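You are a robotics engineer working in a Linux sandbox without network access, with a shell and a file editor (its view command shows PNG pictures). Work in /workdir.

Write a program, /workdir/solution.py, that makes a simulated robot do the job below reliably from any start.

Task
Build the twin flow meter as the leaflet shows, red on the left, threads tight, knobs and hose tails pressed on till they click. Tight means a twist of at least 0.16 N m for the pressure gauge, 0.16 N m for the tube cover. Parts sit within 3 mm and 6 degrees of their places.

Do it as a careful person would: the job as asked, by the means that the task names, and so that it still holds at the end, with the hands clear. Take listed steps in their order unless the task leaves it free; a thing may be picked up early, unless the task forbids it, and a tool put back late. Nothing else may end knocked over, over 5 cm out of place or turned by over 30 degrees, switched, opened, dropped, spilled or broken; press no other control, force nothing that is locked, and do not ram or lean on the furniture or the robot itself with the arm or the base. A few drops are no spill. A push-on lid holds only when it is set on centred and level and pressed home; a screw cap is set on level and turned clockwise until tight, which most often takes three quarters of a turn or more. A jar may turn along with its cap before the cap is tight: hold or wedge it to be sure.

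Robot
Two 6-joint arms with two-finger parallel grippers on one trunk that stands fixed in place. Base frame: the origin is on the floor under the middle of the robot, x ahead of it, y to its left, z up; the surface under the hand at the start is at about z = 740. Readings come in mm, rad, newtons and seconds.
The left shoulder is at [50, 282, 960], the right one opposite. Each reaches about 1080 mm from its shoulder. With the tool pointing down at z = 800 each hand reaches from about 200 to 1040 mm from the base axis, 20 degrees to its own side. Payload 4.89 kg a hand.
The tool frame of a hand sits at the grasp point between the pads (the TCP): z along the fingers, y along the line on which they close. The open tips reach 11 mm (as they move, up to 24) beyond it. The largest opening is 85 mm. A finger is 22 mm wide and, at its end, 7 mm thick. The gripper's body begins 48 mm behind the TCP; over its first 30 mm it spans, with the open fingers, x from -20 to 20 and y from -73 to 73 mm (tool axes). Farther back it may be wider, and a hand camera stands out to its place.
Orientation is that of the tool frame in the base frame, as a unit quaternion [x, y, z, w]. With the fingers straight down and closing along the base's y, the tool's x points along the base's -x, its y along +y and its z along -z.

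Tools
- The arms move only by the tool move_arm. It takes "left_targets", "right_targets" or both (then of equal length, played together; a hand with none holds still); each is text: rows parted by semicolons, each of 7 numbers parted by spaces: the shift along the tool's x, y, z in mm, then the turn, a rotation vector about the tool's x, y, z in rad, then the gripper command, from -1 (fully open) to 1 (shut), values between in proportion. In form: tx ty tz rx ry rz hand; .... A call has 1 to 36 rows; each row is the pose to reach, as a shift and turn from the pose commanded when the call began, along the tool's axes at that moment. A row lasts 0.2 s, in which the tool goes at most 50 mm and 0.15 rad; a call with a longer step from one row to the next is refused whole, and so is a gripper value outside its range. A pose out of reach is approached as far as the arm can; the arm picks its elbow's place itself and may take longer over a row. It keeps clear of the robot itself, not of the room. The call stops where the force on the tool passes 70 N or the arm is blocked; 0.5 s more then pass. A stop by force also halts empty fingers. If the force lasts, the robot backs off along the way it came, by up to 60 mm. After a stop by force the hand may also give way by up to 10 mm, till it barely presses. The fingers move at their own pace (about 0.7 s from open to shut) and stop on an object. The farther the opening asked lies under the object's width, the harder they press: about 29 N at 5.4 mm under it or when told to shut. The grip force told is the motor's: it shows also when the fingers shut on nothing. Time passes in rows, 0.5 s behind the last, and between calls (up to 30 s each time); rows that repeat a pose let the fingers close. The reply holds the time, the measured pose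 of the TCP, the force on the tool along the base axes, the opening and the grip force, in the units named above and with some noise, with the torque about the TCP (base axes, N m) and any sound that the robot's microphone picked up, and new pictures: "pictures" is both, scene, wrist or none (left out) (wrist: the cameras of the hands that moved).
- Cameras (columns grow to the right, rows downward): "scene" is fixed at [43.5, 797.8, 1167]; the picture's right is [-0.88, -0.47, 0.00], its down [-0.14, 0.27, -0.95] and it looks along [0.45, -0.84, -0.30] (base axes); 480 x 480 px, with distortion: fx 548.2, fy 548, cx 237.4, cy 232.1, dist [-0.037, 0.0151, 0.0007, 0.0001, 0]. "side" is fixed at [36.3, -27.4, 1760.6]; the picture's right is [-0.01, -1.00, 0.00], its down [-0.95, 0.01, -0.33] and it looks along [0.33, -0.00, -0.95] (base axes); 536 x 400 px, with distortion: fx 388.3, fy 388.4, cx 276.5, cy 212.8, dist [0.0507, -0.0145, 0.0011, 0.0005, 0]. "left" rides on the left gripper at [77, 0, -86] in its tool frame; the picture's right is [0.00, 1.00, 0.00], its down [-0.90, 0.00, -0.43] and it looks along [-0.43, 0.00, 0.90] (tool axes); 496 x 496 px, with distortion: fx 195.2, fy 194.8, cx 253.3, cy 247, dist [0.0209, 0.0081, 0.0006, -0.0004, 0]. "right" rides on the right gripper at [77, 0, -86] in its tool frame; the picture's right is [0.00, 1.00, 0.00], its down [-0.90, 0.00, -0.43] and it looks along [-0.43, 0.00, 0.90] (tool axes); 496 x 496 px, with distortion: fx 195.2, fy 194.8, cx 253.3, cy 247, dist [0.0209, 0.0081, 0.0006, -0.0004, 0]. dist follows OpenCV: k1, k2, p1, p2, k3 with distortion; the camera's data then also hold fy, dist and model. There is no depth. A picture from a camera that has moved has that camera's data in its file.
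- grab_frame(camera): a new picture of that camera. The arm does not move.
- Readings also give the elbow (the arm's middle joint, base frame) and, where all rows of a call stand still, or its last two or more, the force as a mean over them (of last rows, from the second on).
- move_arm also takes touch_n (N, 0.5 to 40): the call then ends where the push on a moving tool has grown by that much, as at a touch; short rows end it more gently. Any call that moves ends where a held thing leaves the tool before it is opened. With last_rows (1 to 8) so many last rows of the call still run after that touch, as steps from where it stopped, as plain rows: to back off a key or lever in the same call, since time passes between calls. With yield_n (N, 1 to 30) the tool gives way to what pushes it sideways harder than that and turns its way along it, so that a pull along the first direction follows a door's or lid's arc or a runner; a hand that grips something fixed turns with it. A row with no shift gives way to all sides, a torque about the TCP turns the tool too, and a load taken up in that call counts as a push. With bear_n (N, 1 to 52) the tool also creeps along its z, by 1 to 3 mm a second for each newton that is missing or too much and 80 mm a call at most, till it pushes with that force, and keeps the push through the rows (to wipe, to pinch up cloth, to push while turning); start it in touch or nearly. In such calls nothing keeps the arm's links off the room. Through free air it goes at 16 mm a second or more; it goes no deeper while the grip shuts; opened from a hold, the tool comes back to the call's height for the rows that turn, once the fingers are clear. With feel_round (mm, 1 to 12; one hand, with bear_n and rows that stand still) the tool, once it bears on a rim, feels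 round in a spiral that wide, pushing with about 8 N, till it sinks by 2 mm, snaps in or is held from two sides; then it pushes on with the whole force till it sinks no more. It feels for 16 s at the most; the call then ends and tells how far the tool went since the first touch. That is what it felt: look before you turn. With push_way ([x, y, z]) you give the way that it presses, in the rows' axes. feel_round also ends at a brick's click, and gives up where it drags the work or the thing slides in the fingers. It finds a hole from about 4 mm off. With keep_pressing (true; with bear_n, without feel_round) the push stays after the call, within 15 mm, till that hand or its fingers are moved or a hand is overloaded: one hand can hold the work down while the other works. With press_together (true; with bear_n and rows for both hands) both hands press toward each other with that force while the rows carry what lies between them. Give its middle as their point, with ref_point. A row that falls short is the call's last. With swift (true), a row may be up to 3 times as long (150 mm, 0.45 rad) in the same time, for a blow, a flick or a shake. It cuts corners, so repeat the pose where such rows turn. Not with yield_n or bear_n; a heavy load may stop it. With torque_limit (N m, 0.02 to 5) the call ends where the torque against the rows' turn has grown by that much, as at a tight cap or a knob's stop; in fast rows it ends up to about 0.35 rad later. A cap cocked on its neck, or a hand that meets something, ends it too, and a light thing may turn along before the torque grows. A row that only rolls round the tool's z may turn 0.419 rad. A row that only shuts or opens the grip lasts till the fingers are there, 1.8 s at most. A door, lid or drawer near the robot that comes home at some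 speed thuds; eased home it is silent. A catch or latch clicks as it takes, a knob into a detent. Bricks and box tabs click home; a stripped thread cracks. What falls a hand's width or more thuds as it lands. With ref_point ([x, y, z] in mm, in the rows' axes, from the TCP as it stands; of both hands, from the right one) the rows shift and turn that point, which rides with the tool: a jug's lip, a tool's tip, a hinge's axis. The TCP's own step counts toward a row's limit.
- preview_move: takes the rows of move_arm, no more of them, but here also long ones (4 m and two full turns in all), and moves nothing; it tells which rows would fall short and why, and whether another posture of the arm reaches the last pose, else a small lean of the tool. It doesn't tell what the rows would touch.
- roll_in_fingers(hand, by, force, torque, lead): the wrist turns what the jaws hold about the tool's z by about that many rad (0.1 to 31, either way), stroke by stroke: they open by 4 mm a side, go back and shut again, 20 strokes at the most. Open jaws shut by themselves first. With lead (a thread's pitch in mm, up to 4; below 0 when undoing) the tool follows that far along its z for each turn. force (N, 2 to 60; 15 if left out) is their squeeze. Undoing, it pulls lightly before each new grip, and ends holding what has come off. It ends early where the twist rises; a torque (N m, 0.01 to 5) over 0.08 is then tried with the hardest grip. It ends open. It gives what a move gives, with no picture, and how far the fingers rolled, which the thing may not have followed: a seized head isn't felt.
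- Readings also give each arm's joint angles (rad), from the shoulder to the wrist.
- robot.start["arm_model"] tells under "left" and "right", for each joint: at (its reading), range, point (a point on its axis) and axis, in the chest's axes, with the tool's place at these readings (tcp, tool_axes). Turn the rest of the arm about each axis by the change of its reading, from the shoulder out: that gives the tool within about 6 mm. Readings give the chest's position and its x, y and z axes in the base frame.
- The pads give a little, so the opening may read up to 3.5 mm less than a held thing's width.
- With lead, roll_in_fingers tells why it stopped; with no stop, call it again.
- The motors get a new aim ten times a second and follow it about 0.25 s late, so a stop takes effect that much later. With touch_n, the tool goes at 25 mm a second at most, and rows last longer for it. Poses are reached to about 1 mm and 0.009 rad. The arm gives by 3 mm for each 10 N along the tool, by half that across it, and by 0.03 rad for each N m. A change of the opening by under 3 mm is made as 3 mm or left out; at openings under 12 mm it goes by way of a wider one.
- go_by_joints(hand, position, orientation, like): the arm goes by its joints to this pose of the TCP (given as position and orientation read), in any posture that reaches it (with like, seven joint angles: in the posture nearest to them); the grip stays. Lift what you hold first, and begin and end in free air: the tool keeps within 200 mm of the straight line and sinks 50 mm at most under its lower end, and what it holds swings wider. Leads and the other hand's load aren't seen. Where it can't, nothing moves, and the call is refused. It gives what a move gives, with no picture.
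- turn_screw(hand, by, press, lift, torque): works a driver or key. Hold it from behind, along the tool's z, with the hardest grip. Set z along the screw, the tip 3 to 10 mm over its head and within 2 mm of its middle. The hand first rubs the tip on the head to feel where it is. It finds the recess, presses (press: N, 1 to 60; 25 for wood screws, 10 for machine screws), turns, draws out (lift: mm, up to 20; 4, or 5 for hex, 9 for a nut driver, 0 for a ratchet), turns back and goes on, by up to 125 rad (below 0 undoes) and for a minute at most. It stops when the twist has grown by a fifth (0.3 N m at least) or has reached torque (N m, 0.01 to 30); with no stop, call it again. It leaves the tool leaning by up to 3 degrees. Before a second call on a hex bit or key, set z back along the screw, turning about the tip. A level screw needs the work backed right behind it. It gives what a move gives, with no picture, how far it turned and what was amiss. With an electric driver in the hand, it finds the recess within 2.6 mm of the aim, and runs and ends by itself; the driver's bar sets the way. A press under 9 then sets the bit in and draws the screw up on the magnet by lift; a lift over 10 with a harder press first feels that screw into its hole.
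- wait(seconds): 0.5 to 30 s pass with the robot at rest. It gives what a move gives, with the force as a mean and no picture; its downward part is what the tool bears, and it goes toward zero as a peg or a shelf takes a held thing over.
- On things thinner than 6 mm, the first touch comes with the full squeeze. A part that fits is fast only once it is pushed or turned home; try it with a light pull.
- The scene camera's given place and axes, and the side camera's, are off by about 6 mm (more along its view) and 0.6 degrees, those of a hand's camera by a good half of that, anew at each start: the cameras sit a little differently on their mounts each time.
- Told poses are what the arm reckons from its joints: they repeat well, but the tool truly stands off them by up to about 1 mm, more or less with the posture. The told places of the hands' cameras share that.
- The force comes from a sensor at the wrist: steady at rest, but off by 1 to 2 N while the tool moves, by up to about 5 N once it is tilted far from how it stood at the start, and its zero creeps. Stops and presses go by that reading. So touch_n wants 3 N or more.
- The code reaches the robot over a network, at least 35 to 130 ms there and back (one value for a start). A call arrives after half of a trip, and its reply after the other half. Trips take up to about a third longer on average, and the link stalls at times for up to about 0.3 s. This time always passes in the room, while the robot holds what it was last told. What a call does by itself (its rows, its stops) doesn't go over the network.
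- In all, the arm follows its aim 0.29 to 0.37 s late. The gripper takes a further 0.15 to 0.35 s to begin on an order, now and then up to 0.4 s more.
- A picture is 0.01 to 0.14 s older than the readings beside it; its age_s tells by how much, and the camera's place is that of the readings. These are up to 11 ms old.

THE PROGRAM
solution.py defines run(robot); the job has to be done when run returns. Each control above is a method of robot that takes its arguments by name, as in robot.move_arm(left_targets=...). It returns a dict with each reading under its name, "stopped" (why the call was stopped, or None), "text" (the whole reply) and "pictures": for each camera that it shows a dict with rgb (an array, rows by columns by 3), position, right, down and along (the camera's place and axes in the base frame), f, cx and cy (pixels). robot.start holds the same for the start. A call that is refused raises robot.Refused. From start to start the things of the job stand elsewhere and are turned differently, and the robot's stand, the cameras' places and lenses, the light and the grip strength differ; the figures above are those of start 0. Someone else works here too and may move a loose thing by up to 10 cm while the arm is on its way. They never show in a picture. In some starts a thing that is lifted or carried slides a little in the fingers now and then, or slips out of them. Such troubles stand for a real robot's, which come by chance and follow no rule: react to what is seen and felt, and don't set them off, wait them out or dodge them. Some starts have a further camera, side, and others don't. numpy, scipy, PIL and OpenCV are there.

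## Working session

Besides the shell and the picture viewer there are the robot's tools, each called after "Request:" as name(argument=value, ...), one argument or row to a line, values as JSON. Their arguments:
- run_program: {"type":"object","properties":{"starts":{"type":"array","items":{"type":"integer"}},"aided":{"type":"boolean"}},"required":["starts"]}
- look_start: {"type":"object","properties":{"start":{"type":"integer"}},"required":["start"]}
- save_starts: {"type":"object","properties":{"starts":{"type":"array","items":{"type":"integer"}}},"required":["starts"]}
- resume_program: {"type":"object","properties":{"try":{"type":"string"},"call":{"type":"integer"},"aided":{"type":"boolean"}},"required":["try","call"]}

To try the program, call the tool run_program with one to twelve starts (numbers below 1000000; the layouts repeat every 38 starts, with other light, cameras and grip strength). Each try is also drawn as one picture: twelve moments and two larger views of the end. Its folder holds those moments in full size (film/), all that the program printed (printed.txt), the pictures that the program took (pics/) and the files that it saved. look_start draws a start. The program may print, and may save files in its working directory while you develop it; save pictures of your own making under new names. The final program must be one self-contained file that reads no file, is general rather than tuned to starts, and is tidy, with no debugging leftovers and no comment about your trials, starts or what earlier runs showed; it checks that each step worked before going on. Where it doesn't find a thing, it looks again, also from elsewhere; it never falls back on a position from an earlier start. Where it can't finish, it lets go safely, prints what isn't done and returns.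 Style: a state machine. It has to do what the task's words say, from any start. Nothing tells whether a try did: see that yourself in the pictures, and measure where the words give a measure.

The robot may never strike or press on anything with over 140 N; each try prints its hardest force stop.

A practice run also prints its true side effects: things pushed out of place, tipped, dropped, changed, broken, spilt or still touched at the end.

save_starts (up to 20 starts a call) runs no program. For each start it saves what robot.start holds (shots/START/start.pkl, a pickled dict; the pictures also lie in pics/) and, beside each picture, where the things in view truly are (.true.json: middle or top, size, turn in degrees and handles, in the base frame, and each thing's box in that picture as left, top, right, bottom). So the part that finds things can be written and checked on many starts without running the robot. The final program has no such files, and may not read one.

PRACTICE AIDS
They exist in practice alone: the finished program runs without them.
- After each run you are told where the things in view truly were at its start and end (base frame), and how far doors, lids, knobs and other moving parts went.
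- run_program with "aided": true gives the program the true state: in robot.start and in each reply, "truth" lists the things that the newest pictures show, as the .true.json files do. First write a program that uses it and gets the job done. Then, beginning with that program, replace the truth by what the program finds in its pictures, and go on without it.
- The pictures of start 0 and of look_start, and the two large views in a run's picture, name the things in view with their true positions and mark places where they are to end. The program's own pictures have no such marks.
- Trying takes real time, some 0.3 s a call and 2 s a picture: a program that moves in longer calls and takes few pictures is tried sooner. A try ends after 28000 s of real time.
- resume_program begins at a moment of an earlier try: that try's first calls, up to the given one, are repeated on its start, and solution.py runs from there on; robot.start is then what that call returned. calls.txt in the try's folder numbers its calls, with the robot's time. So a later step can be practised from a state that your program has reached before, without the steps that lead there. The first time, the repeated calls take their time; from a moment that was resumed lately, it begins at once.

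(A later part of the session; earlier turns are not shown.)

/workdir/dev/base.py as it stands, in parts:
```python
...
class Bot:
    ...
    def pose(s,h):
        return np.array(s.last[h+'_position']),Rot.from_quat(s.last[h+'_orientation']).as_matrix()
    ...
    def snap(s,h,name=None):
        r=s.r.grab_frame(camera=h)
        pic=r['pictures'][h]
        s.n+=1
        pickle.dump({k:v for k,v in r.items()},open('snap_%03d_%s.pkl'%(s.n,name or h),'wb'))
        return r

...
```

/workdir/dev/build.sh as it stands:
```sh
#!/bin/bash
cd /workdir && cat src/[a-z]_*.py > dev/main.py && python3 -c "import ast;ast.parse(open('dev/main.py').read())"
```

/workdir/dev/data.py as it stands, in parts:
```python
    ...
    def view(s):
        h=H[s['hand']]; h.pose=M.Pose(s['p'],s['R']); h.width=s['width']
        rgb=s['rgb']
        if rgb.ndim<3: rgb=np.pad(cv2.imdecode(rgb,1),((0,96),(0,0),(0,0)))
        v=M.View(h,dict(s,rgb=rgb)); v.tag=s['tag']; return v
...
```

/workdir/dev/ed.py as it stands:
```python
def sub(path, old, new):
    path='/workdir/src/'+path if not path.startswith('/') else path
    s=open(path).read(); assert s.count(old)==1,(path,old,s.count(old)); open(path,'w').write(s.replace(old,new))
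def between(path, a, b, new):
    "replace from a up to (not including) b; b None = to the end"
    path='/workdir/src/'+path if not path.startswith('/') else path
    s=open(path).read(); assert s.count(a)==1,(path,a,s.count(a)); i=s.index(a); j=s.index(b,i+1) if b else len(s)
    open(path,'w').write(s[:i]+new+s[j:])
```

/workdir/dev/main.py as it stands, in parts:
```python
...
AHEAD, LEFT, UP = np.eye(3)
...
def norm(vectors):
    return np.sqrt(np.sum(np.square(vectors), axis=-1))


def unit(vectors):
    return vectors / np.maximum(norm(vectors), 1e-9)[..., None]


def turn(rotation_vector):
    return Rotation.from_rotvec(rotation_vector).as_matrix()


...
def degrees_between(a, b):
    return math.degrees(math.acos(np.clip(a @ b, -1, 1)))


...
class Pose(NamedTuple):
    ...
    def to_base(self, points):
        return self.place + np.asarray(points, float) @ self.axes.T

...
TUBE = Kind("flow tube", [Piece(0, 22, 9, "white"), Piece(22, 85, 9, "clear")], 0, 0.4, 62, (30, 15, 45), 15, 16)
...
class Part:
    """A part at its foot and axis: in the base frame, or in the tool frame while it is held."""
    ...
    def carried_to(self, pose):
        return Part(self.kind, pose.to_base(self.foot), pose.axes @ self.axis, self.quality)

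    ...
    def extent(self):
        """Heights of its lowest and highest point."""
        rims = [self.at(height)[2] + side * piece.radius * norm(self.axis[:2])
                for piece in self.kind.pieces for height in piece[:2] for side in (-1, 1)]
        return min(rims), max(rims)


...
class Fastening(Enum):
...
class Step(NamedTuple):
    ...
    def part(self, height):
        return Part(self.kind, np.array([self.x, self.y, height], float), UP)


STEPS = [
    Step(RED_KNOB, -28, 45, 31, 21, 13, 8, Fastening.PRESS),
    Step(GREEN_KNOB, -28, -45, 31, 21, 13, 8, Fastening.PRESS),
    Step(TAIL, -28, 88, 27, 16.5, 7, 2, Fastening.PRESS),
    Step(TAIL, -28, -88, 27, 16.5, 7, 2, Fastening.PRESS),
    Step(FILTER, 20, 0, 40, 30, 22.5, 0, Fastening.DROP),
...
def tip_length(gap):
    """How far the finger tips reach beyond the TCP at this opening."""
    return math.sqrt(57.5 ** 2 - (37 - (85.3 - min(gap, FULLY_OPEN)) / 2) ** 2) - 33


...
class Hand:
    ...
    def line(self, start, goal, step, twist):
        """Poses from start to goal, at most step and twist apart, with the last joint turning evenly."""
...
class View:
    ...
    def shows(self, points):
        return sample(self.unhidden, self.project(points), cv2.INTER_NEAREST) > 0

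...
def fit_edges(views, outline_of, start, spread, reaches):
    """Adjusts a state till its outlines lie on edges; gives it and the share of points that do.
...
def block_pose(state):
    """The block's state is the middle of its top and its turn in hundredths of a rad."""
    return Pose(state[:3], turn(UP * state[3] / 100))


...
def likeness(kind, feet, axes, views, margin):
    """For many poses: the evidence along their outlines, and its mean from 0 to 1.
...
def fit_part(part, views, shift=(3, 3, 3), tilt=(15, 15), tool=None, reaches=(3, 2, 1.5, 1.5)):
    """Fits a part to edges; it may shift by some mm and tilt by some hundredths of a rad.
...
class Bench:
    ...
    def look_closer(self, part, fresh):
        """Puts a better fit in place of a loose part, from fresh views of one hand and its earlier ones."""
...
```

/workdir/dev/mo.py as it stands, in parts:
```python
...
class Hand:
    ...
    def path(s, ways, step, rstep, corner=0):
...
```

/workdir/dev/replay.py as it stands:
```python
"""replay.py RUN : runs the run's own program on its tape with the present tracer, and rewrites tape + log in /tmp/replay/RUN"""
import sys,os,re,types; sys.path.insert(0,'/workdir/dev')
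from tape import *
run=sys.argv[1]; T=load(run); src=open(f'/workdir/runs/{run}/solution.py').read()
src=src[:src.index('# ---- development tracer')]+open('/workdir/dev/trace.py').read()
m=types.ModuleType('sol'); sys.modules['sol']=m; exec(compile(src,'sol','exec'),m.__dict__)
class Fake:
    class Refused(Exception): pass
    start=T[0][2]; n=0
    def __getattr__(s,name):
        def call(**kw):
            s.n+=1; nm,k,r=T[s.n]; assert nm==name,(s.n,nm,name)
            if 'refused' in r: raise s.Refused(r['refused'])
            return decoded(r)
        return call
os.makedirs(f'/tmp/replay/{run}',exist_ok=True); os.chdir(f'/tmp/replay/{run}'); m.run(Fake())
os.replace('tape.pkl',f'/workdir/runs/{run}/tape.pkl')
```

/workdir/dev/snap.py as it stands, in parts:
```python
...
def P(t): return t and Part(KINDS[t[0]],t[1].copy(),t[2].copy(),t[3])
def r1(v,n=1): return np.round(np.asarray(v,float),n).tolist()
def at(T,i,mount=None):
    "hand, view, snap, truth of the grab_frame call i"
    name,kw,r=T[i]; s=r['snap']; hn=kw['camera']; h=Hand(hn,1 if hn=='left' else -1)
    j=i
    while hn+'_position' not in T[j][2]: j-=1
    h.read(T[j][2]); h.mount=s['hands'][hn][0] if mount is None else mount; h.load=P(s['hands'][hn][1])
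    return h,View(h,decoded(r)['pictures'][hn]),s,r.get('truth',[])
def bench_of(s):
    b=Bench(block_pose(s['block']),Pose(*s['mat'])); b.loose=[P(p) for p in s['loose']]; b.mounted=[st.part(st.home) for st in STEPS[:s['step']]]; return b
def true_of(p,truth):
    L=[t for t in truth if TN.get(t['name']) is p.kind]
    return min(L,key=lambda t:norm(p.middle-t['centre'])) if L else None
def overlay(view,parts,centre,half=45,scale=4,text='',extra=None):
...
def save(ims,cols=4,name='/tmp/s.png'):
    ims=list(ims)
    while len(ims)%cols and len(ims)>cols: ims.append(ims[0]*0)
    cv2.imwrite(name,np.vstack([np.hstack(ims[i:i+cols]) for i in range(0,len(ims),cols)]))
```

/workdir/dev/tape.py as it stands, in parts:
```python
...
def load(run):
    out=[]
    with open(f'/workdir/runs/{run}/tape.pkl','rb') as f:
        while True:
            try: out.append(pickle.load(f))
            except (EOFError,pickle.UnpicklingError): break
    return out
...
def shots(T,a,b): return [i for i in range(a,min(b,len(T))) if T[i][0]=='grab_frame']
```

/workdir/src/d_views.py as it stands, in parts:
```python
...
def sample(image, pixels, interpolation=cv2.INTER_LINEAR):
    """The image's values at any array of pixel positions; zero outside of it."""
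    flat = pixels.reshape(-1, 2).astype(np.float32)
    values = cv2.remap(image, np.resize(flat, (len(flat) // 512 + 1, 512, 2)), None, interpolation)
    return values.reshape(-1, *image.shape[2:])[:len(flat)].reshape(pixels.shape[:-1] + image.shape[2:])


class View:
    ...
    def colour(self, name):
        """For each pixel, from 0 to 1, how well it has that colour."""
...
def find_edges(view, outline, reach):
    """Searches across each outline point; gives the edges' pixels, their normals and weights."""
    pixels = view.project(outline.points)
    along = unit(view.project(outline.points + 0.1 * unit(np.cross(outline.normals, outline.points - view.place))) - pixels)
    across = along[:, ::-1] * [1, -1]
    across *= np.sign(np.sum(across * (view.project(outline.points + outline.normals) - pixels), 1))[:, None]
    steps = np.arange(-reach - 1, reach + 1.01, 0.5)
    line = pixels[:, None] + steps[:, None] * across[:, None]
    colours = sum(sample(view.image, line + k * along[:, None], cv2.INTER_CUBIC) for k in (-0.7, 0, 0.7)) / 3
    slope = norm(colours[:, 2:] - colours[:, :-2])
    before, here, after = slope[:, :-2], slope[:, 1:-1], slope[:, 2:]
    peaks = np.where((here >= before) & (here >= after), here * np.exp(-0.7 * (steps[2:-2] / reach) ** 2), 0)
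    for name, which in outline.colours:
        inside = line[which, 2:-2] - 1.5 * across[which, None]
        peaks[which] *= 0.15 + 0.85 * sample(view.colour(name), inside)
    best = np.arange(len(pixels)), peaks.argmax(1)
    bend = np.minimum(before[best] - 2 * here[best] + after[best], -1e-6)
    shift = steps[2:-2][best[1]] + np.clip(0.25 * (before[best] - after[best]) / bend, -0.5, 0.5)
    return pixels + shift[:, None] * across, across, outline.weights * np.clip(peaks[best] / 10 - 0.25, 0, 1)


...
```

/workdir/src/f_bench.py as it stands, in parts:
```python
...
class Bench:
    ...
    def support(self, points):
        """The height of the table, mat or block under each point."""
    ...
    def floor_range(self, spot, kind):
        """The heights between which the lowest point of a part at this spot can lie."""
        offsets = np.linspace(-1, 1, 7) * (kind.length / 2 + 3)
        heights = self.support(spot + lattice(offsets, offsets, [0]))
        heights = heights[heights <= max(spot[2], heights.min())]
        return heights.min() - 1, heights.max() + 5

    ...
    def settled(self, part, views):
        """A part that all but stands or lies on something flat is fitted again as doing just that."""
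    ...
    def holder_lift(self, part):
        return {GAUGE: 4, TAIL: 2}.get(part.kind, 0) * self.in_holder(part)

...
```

View /tmp/s.png

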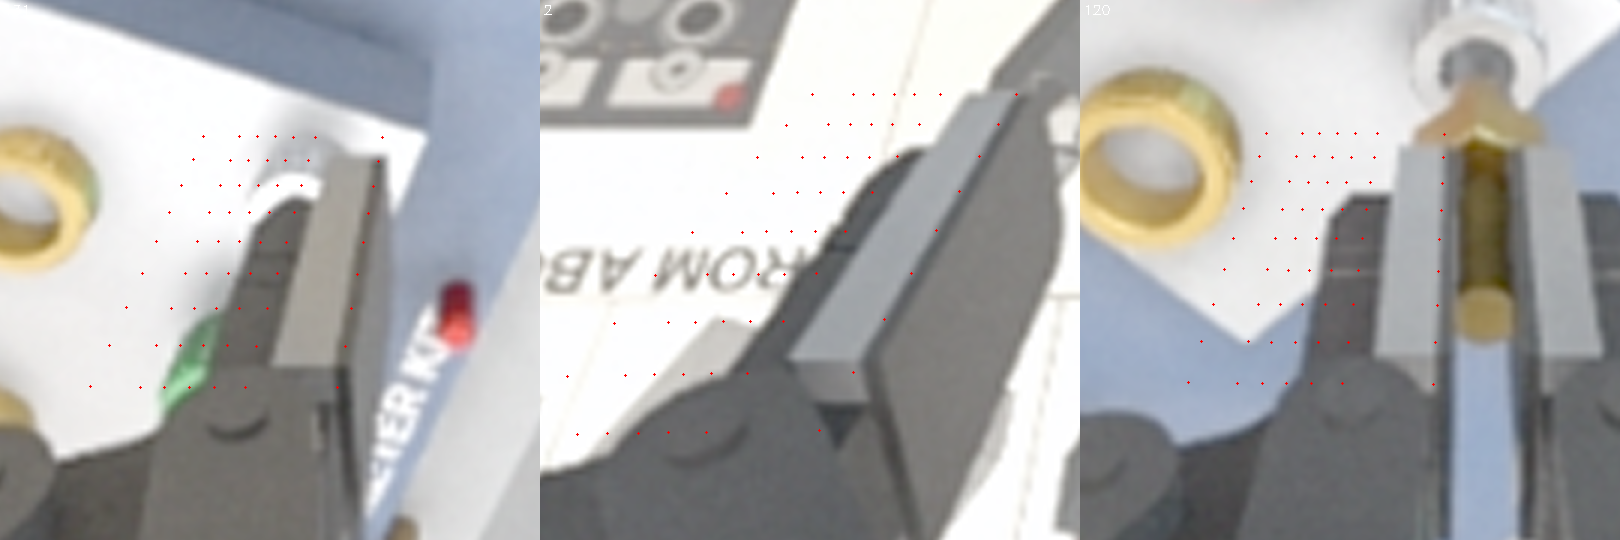

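```bash
cd /workdir && for s in 0 1 6 7; do grep -A7 '^PICK .*hose tail' runs/012_start$s/log.txt | grep -v touch_n | grep '#' | awk '/^PICK/{printf "\n%s %s: ", $2,$4; next} /^    #/{printf "%s ", $7}' ; done; echo; grep -A6 '^SET_DOWN right hose tail #135' runs/012_start7/log.txt | cut -c1-150; python3 - <<'EOF'
import json,glob,collections
C=collections.defaultdict(list)
for s in range(38):
    seen={}
    for f in glob.glob(f'/workdir/shots/{s}/pics/*.true.json'):
        d=json.load(open(f)); d=d if isinstance(d,list) else d.get('things',d)
        for t in d: seen[(t['name'],tuple(t['centre']))]=t
    for t in seen.values():
        if t['name'] in ('pressure gauge','tube cover','red valve knob','green valve knob','flow tube','hose tail','sintered filter','red float','green float'):
            C[t['name'].split()[-1]].append((t['tilt'],int(t['centre'][2])))
for k,v in C.items(): print(k,sorted(collections.Counter(v).items()))
EOF
```

```text
left tail: w27.5 w18.8 w18.8 w18.8 
right tail: w27.3 w19.1 w19.1 w30.4 w19.1 
right tail: w27.5 w18.8 w18.8 w18.8 
left tail: w26.7 w18.8 w18.8 w18.8 
right tail: w27.2 w27.2 w85.3 
right tail: w27.6 w27.6 w85.3 
right tail: w23.2 w23.2 w85.3 
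right tail: w23.2 w23.2 w85.3 
right tail: w23.2 w17.2 w16.8 w16.8 
left tail: w26.8 w17.2 w16.9 w16.9 
right tail: w27.3 w18.7 w18.7 w18.7 
left tail: w18.0 w7.2 w7.2 w7.2 
right tail: w27.1 w18.7 w18.7 w0.0 
right tail: w14.4 w7.2 w7.2 w7.2 
right tail: w27.1 w18.7 w18.7 w18.7 
right tail: w27.1 w18.7 w18.7 w18.7 
right tail: w27.1 w18.7 w18.7 w18.7 
right tail: w27.1 w18.7 w18.7 w18.7 
SET_DOWN right hose tail #135 t160 pic40 right
    #137 161.6 r9 [335.1, -153.6, 901.7] w0.0 F[-0.0, -0.0, -1.0] Tz0.00  stopped in row 4 (right hand): the held thing left the tool
  TROUBLE stopped in row 4 (right hand): the held thing left the tool; the commanded pose is now the measured one
RECOVER right hose tail #137 t162 pic40 right
    #138 162.9 r1 [334.8, -153.5, 901.9] w12.0 F[-0.0, 0.0, 0.0] Tz0.00 
    #139 164.4 r4 [334.3, -153.9, 946.9] w12.0 F[0.0, -1.0, -0.0] Tz0.01 
FIND_BLOCK right hose tail #139 t164 pic40 right
filter [((0, 749), 10), ((0, 759), 24), ((90, 745), 4)]
tube [((0, 792), 76)]
float [((0, 749), 21), ((0, 759), 44), ((90, 745), 9)]
gauge [((0, 771), 21), ((0, 775), 13), ((24, 761), 1), ((35, 765), 1), ((44, 768), 1), ((45, 768), 1)]
cover [((0, 801), 35), ((80, 768), 1), ((89, 763), 1), ((90, 768), 10), ((91, 764), 1), ((91, 768), 3), ((91, 769), 24), ((92, 768), 1)]
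knob [((0, 749), 5), ((0, 759), 48), ((25, 754), 1), ((26, 754), 1), ((27, 754), 2), ((28, 754), 2), ((29, 754), 3), ((30, 754), 1), ((32, 754), 2), ((33, 754), 2), ((33, 755), 1), ((34, 755), 2), ((35, 754), 1), ((35, 755), 2), ((86, 753), 2), ((90, 753), 1)]
tail [((0, 775), 7), ((90, 749), 2), ((90, 758), 60), ((90, 759), 1), ((92, 754), 5), ((100, 757), 1)]
```

```bash
cd /workdir && export OMP_NUM_THREADS=1 OPENBLAS_NUM_THREADS=1; python3 - <<'EOF'
import sys; sys.path.insert(0,'dev')
from snap import *
ims=[]
for run in ('012_start0','012_start1','012_start7'):
    T=load(run)
    for i in shots(T,0,9999):
        s=T[i][2]['snap']
        if s['state']=='CHECK' and s['step'] in (3,4,6,8,9,10):
            h,v,s,tr=at(T,i); st=STEPS[s['step'] if s['step']!=3 else 4]; b=bench_of(s); p=st.part(st.home).carried_to(b.block)
            ims.append(overlay(v,[],p.middle+UP*15,half=42,scale=3,text=f"{run[-1]} {i} {STEPS[s['step']]}"))
save(ims,6)
EOF
```

```text
(no output)
```

View /tmp/s.png

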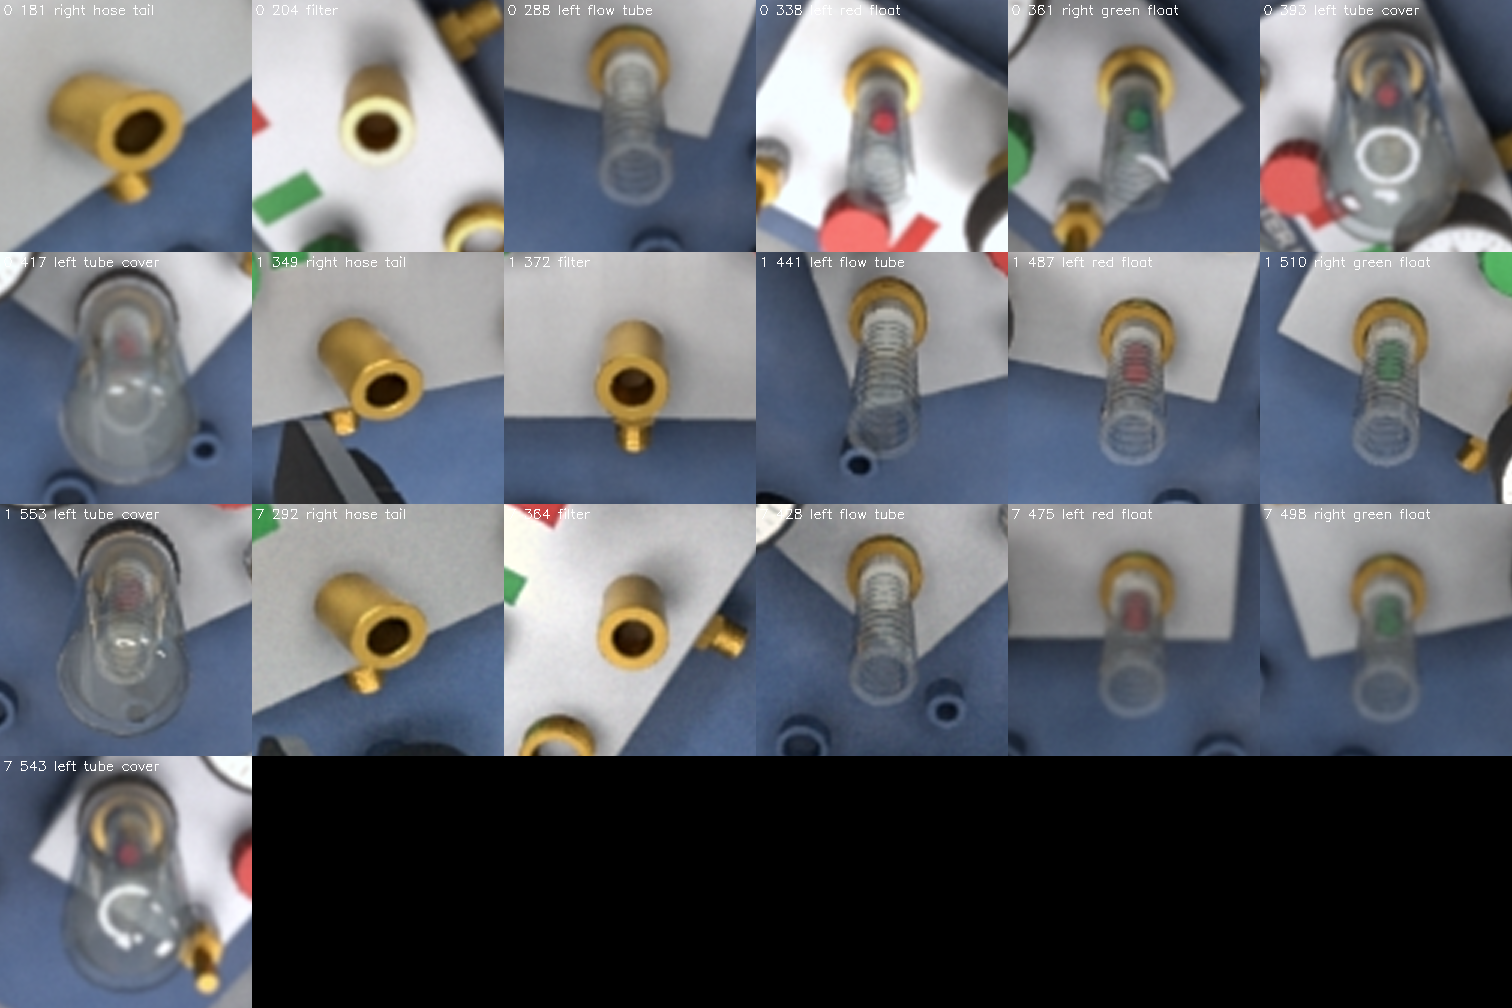

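```bash
cd /workdir && export OMP_NUM_THREADS=1 OPENBLAS_NUM_THREADS=1; cat > dev/t_check.py <<'EOF'
import sys,collections; sys.path.insert(0,'/workdir/dev')
from snap import *
R=collections.defaultdict(list)
for run in sys.argv[1:]:
    T=load(run)
    for i in shots(T,0,9999):
        s=T[i][2]['snap']
        if s['state']!='CHECK': continue
        h,v,s,tr=at(T,i); blk=block_pose(fit_edges([v],block_outline,s['block'],(3,3,.01,2),(5,3,2,1.5)).state)
        for k,st in enumerate(STEPS):
            if st.fastening is Fastening.DROP: continue
            p=st.part(st.home).carried_to(blk)
            if not v.shows(p.at(np.array([0,p.kind.length]))).all() or norm((h.pose.place-p.foot)[:2])>70: continue
            t=true_of(p,tr); there=bool(t and norm(p.middle-t['centre'])<8)
            if there and k<s['step'] and st.kind is TUBE: continue
            hs=np.arange(st.home-3,st.entered+4,.5); feet=blk.to_base([(st.x,st.y,z) for z in hs])
            q=likeness(st.kind,feet,np.resize(UP,feet.shape),[v],1.2)[1]
            R[st.kind.name.split()[-1],there].append((round(float(q.max()),2),float(hs[q.argmax()]-st.home)))
for k in sorted(R): a=np.array(R[k]); print(k,len(a),'q',r1(np.percentile(a[:,0],[0,10,50,90,100]),2),'dz',r1(np.percentile(a[:,1],[0,10,50,90,100])))
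EOF
python3 dev/t_check.py 012_start{0,1,6,7}
```

```text
('cover', False) 49 q [0.0, 0.0, 0.0, 0.04, 0.1] dz [-3.0, -3.0, -3.0, 7.5, 7.5]
('cover', True) 7 q [0.33, 0.35, 0.38, 0.48, 0.5] dz [-2.5, -2.5, -1.0, 1.4, 2.0]
('gauge', False) 22 q [0.02, 0.03, 0.1, 0.15, 0.16] dz [-3.0, -0.4, 3.5, 6.9, 7.5]
('gauge', True) 24 q [0.52, 0.56, 0.74, 0.8, 0.84] dz [-0.5, 0.2, 1.5, 2.0, 5.0]
('knob', True) 75 q [0.2, 0.5, 0.78, 0.86, 0.87] dz [-2.5, -0.8, 1.0, 3.0, 8.5]
('tail', False) 8 q [0.0, 0.0, 0.0, 0.0, 0.0] dz [-3.0, -3.0, -3.0, -3.0, -3.0]
('tail', True) 27 q [0.22, 0.36, 0.66, 0.74, 0.77] dz [-3.0, -1.5, 0.0, 2.0, 6.0]
('tube', False) 42 q [0.02, 0.03, 0.09, 0.2, 0.24] dz [-3.0, -3.0, 2.8, 3.5, 3.5]
('tube', True) 6 q [0.47, 0.48, 0.58, 0.6, 0.6] dz [-2.5, -2.2, -0.5, 0.5, 0.5]
```

```bash
cd /workdir && export OMP_NUM_THREADS=1 OPENBLAS_NUM_THREADS=1; cat > dev/t_load.py <<'EOF'
import sys,collections; sys.path.insert(0,'/workdir/dev')
from snap import *
def cands(hand,view,load,tight):
    pads=UP*(tip_length(hand.width)-6)
    slips=np.array(list(itertools.product((-6,-3,0,3,6),(0,3,6,9),np.arange(-.42,.43,.105))))
    turns=turn(slips[:,2:]*LEFT)
    feet=hand.pose.to_base(pads+turns@(load.foot-pads)+slips[:,:1]*AHEAD+slips[:,1:2]*UP); axes=turns@load.axis@hand.pose.axes.T
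    best=np.argmax(likeness(load.kind,feet,axes,[view],2)[1]-abs(slips)@(.008,.008,.2))
    near=fit_part(load.carried_to(hand.pose),[view],*tight,hand.pose.axes)
    far=fit_part(Part(load.kind,feet[best],axes[best]),[view],(1.5,.4,1),(.3,3),hand.pose.axes)
    return near,far
R=collections.defaultdict(list); E=collections.defaultdict(list)
for run in sys.argv[1:]:
    T=load(run)
    for i in shots(T,0,9999):
        s=T[i][2]['snap']
        if s['state'] not in('SEAT','HAND_OVER'): continue
        h,v,s,tr=at(T,i); p=h.load.carried_to(h.pose); t=true_of(p,tr)
        if not t or norm(p.middle-t['centre'])>2.3 or abs(p.lean-t['tilt'])>2.5: continue
        key=s['state'][0]+' '+p.kind.name.split()[-1]
        for nm,tight in (('.01',((.01,.01,.01),(.01,.01))),('.3',((.3,.2,.1),(.2,.3))),('.7',((.7,.4,.2),(.3,.7))),('1.5',((1.5,1,.5),(.5,2)))):
            n=fit_part(p,[v],*tight,h.pose.axes); E[nm].append(r1(h.pose.axes.T@(n.middle-t['centre']),2))
        row=[]
        for d,a in (((0,0,0),0),((0,0,-4),0),((0,0,-8),0),((4,0,0),0),((0,0,0),.2),((0,0,0),-.2)):
            pads=UP*(tip_length(h.width)-6); l=Part(p.kind,pads+turn(a*LEFT)@(h.load.foot-pads)+d,turn(a*LEFT)@h.load.axis)
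            n,f=cands(h,v,l,((.3,.2,.1),(.2,.3))); row.append((f.quality-n.quality,norm(f.foot-p.foot)))
        R[key].append(row)
for k in E: print(k,'rms',r1(np.sqrt(np.mean(np.square(E[k]),0)),2),'mean',r1(np.mean(E[k],0),2))
for k in sorted(R):
    a=np.array(R[k]); print(k,len(a),'none max %.2f'%a[:,0,0].max(),*['| %s %.2f/%.2f e%.1f'%(n,a[:,j+1,0].min(),np.median(a[:,j+1,0]),np.median(a[:,j+1,1])) for j,n in enumerate(('z4','z8','x4','a+','a-'))])
EOF
python3 dev/t_load.py 012_start{0,1,6,7}
```

```text
.01 rms [0.78, 0.58, 0.7] mean [-0.23, 0.11, 0.27]
.3 rms [0.78, 0.58, 0.7] mean [-0.24, 0.11, 0.27]
.7 rms [0.81, 0.61, 0.7] mean [-0.27, 0.11, 0.27]
1.5 rms [0.88, 0.75, 0.69] mean [-0.29, 0.13, 0.27]
H cover 1 none max 0.03 | z4 0.26/0.26 e0.5 | z8 0.55/0.55 e0.9 | x4 0.37/0.37 e2.0 | a+ 0.41/0.41 e0.7 | a- 0.39/0.39 e0.7
H tail 7 none max 0.12 | z4 0.16/0.21 e2.3 | z8 0.21/0.29 e3.4 | x4 0.10/0.14 e2.5 | a+ 0.01/0.08 e1.4 | a- 0.09/0.17 e1.6
S cover 11 none max 0.07 | z4 0.01/0.12 e4.0 | z8 0.12/0.22 e4.7 | x4 0.07/0.28 e0.8 | a+ 0.21/0.39 e5.9 | a- 0.23/0.39 e1.2
S filter 5 none max 0.10 | z4 0.20/0.34 e3.3 | z8 0.34/0.41 e1.1 | x4 0.22/0.42 e2.4 | a+ 0.13/0.16 e1.8 | a- 0.00/0.20 e0.8
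S float 6 none max 0.21 | z4 0.26/0.34 e1.1 | z8 0.39/0.52 e1.8 | x4 0.44/0.54 e2.4 | a+ 0.17/0.32 e1.6 | a- 0.01/0.12 e2.7
S gauge 4 none max 0.58 | z4 0.25/0.37 e1.6 | z8 0.49/0.58 e1.3 | x4 0.08/0.66 e0.7 | a+ 0.33/0.45 e2.5 | a- 0.25/0.29 e1.8
S knob 5 none max 0.10 | z4 0.35/0.51 e1.6 | z8 0.51/0.67 e1.8 | x4 0.34/0.67 e0.7 | a+ -0.07/0.26 e1.1 | a- -0.01/0.09 e0.9
S tail 8 none max 0.15 | z4 0.07/0.17 e4.6 | z8 -0.12/0.21 e5.2 | x4 0.23/0.31 e3.5 | a+ 0.19/0.27 e2.7 | a- -0.08/0.11 e3.0
S tube 6 none max 0.05 | z4 0.11/0.18 e1.0 | z8 0.04/0.21 e6.9 | x4 0.10/0.25 e4.2 | a+ 0.13/0.18 e0.8 | a- 0.16/0.31 e6.4
```

```bash
cd /workdir && export OMP_NUM_THREADS=1 OPENBLAS_NUM_THREADS=1; python3 - <<'EOF'
import sys; sys.path.insert(0,'dev'); sys.argv=sys.argv[:1]
from t_load import *
ims=[]
for run,steps in (('012_start6',(5,2)),('012_start1',(5,8,9)),('012_start7',(8,9)),('012_start0',(8,9,6))):
    T=load(run); done=set()
    for i in shots(T,0,9999):
        s=T[i][2]['snap']
        if s['state']=='SEAT' and s['step'] in steps and s['step'] not in done:
            done.add(s['step']); h,v,s,tr=at(T,i); n,f=cands(h,v,h.load,((.01,)*3,(.01,)*2))
            ims.append(overlay(v,[n,f],n.middle,half=60 if n.kind.radius>8.8 else 30,scale=3 if n.kind.radius>8.8 else 6,text=f"{run[-1]} {i} {n.quality:.2f} {f.quality:.2f}"))
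save(ims[:10],5)
EOF
```

```text
(no output)
```

View /tmp/s.png

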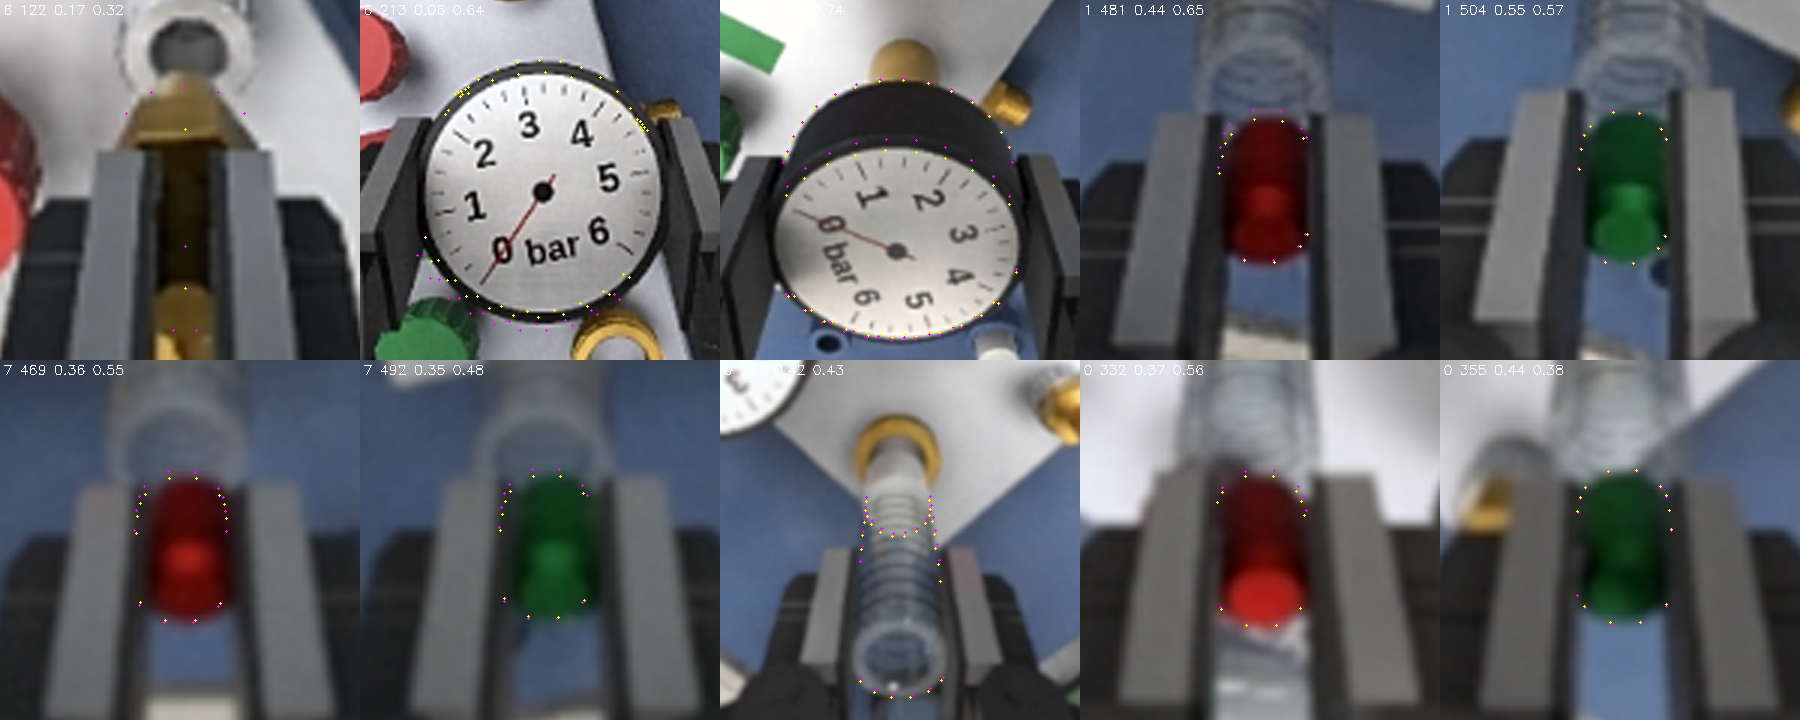

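```bash
cd /workdir && export OMP_NUM_THREADS=1 OPENBLAS_NUM_THREADS=1
cat > dev/t_close.py <<'EOF'
import sys,collections; sys.path.insert(0,'/workdir/dev')
from snap import *
def cases(run):
    T=load(run); S=shots(T,0,99999); mounts={h:m for h,(m,_) in T[S[-1]][2]['snap']['hands'].items()}; hands={}; survey=[]; group=[]; last=None
    for i in S:
        s=T[i][2]['snap']; hn=T[i][1]['camera']; h,v,s,tr=at(T,i,mounts[hn]); v.hand=hands.setdefault(hn,h)
        if s['state']=='FIND_BLOCK' and last!='FIND_BLOCK': survey=[]
        if s['state'] in('FIND_BLOCK','SURVEY','CALIBRATE'): survey.append(v)
        if group and (s['state']!='INSPECT' or len(group)==3): yield group,survey_then; group=[]
        if s['state']=='INSPECT': group.append((i,v,s,tr)); survey_then=list(survey) if any(norm(p[1]-s['part'][1])<1 for p in first_loose(T,S,i)) else []
        last=s['state']
def first_loose(T,S,i):
    k=max(j for j in S if j<i and T[j][2]['snap']['state'] in('SURVEY','CALIBRATE')); k=min(j for j in S if j>k); return T[k][2]['snap']['loose']
if __name__=='__main__':
  R=collections.defaultdict(list)
  for run in sys.argv[1:]:
    for g,survey in cases(run):
        i,v,s,tr=g[0]; b=bench_of(s); p=P(s['part']); p.seen_in=survey; b.loose=[p]
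        try: q=b.look_closer(p,[x[1] for x in g])
        except Trouble as e: print(run,i,e); continue
        t=true_of(q,g[-1][3]+tr); e=q.middle-t['centre']; R[q.kind.name.split()[-1]+(' up' if t['tilt']<5 else ' down')].append([*e,q.lean-t['tilt'],q.quality])
        if norm(e)>2.5 or abs(q.lean-t['tilt'])>5: print(run,i,q.kind.name,r1(e),round(q.lean),t['tilt'],round(q.quality,2))
  for k in sorted(R): a=np.array(R[k]); print(k,len(a),'rms',r1(np.sqrt(np.mean(a[:,:4]**2,0))),'q',r1([a[:,4].min(),a[:,4].mean()],2))
  a=np.vstack(list(R.values())); print('all',r1(np.sqrt(np.mean(a[:,:4]**2,0)),2))
EOF
time python3 dev/t_close.py 012_start{0,1,6,7}
```

```text
012_start0 365 tube cover [1.2, 0.8, -5.8] 1 0 0.44
012_start6 48 red knob [0.2, -0.2, 1.1] 29 35 0.94
012_start7 186 hose tail [1.3, 2.5, 0.4] 90 90 0.6
012_start7 205 hose tail [2.2, 0.7, -3.6] 83 90 0.62
012_start7 224 hose tail [2.7, 1.4, -3.8] 82 90 0.61
012_start7 243 hose tail [2.4, 1.5, -3.7] 82 90 0.61
cover down 1 rms [0.7, 1.5, 0.5, 1.1] q [0.54, 0.54]
cover up 5 rms [0.9, 0.6, 2.6, 0.7] q [0.33, 0.36]
filter up 5 rms [0.6, 1.0, 0.5, 0.0] q [0.55, 0.66]
float up 6 rms [0.9, 1.1, 0.5, 0.0] q [0.59, 0.79]
gauge down 1 rms [0.7, 0.9, 0.0, 2.7] q [0.8, 0.8]
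gauge up 3 rms [0.4, 0.9, 0.5, 0.0] q [0.71, 0.72]
knob down 3 rms [0.3, 0.2, 1.0, 4.2] q [0.94, 0.94]
knob up 5 rms [0.4, 1.1, 0.4, 0.0] q [0.72, 0.82]
tail down 17 rms [1.3, 1.3, 1.6, 3.3] q [0.54, 0.64]
tail up 1 rms [0.5, 0.2, 0.3, 0.0] q [0.7, 0.7]
tube up 6 rms [0.6, 1.1, 0.1, 0.0] q [0.56, 0.66]
all [0.91, 1.08, 1.25, 2.14]
real	0m20.545s
user	0m20.411s
sys	0m0.264s
```

```bash
cd /workdir && export OMP_NUM_THREADS=1 OPENBLAS_NUM_THREADS=1; python3 - <<'EOF'
import sys; sys.path.insert(0,'dev')
from ed import *
between('f_bench.py','    def settled(self','    def in_holder','''    def settled(self, part, views):
        """A part that all but stands or lies on something flat is taken to do just that, if the pictures allow."""
        kind, level = part.kind, self.support(part.at(np.linspace(0.2, 0.8, 3) * part.kind.length))
        if part.lean < 17:
            axis = UP
        elif abs(part.lean - 90) < 17 and np.ptp(level) == 0:
            axis = unit(part.axis * [1, 1, 0])
        else:
            return part
        flat = Part(kind, part.middle - axis * kind.length / 2, axis)
        floors = self.floor_range(part.middle, kind)
        drops = np.array([floors[0] + 1, floors[1] - 5]) + self.holder_lift(flat) - flat.extent()[0]
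        flat.foot = flat.foot + UP * drops[abs(drops).argmin()]
        flat = fit_part(flat, views, (3, 3, 0.05), (0.05, 0.05 if flat.lean < 45 else 15))
        close = norm(flat.middle - part.middle) < 3.5 and degrees_between(flat.axis, part.axis) < 2 + 260 / kind.length
        return flat if close or flat.quality > part.quality - 0.1 else part

''')
EOF
bash dev/build.sh; python3 dev/t_close.py 012_start{0,1,6,7} | tail -18
python3 - <<'EOF'
import sys; sys.path.insert(0,'dev')
from ed import *
sub('d_views.py','''        inside = line[which, 2:-2] - 1.5 * across[which, None]
        peaks[which] *= 0.15 + 0.85 * sample(view.colour(name), inside)
''','''        inside, outside = (sample(view.colour(name), line[which, 2:-2] + k * across[which, None]) for k in (-1.5, 1.5))
        peaks[which] *= 0.15 + 0.85 * inside * (1 - 0.8 * outside * (name != "clear"))
''')
EOF
bash dev/build.sh; python3 dev/t_close.py 012_start{0,1,6,7} | tail -18
```

```text
012_start6 48 red knob [0.2, -0.2, 1.1] 29 35 0.94
012_start7 186 hose tail [1.3, 2.5, 0.4] 90 90 0.6
cover down 1 rms [0.7, 1.5, 0.5, 1.1] q [0.54, 0.54]
cover up 5 rms [0.8, 0.6, 0.1, 0.0] q [0.33, 0.34]
filter up 5 rms [0.6, 1.0, 0.5, 0.0] q [0.55, 0.66]
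float up 6 rms [0.9, 1.1, 0.5, 0.0] q [0.59, 0.79]
gauge down 1 rms [0.7, 0.9, 0.0, 2.7] q [0.8, 0.8]
gauge up 3 rms [0.4, 0.9, 0.5, 0.0] q [0.71, 0.72]
knob down 3 rms [0.3, 0.2, 1.0, 4.2] q [0.94, 0.94]
knob up 5 rms [0.4, 1.1, 0.4, 0.0] q [0.72, 0.82]
tail down 17 rms [1.0, 1.3, 0.3, 0.1] q [0.54, 0.65]
tail up 1 rms [0.4, 0.2, 0.3, 0.0] q [0.7, 0.7]
tube up 6 rms [0.6, 1.1, 0.1, 0.0] q [0.56, 0.66]
all [0.76, 1.08, 0.41, 1.08]
012_start6 48 red knob [0.2, -0.1, 1.1] 29 35 0.94
cover down 1 rms [0.6, 1.5, 0.5, 1.1] q [0.54, 0.54]
cover up 5 rms [0.8, 0.6, 0.1, 0.0] q [0.33, 0.34]
filter up 5 rms [0.6, 1.0, 0.5, 0.0] q [0.55, 0.66]
float up 6 rms [0.9, 1.2, 0.5, 0.0] q [0.59, 0.79]
gauge down 1 rms [0.7, 1.0, 0.1, 2.7] q [0.8, 0.8]
gauge up 3 rms [0.4, 0.9, 0.5, 0.0] q [0.71, 0.72]
knob down 3 rms [0.2, 0.2, 1.0, 4.3] q [0.94, 0.94]
knob up 5 rms [0.4, 1.1, 0.4, 0.0] q [0.71, 0.82]
tail down 17 rms [1.0, 1.2, 0.3, 0.2] q [0.54, 0.66]
tail up 1 rms [0.5, 0.2, 0.3, 0.0] q [0.7, 0.7]
tube up 6 rms [0.6, 1.1, 0.1, 0.0] q [0.56, 0.66]
all [0.76, 1.04, 0.42, 1.1]
```

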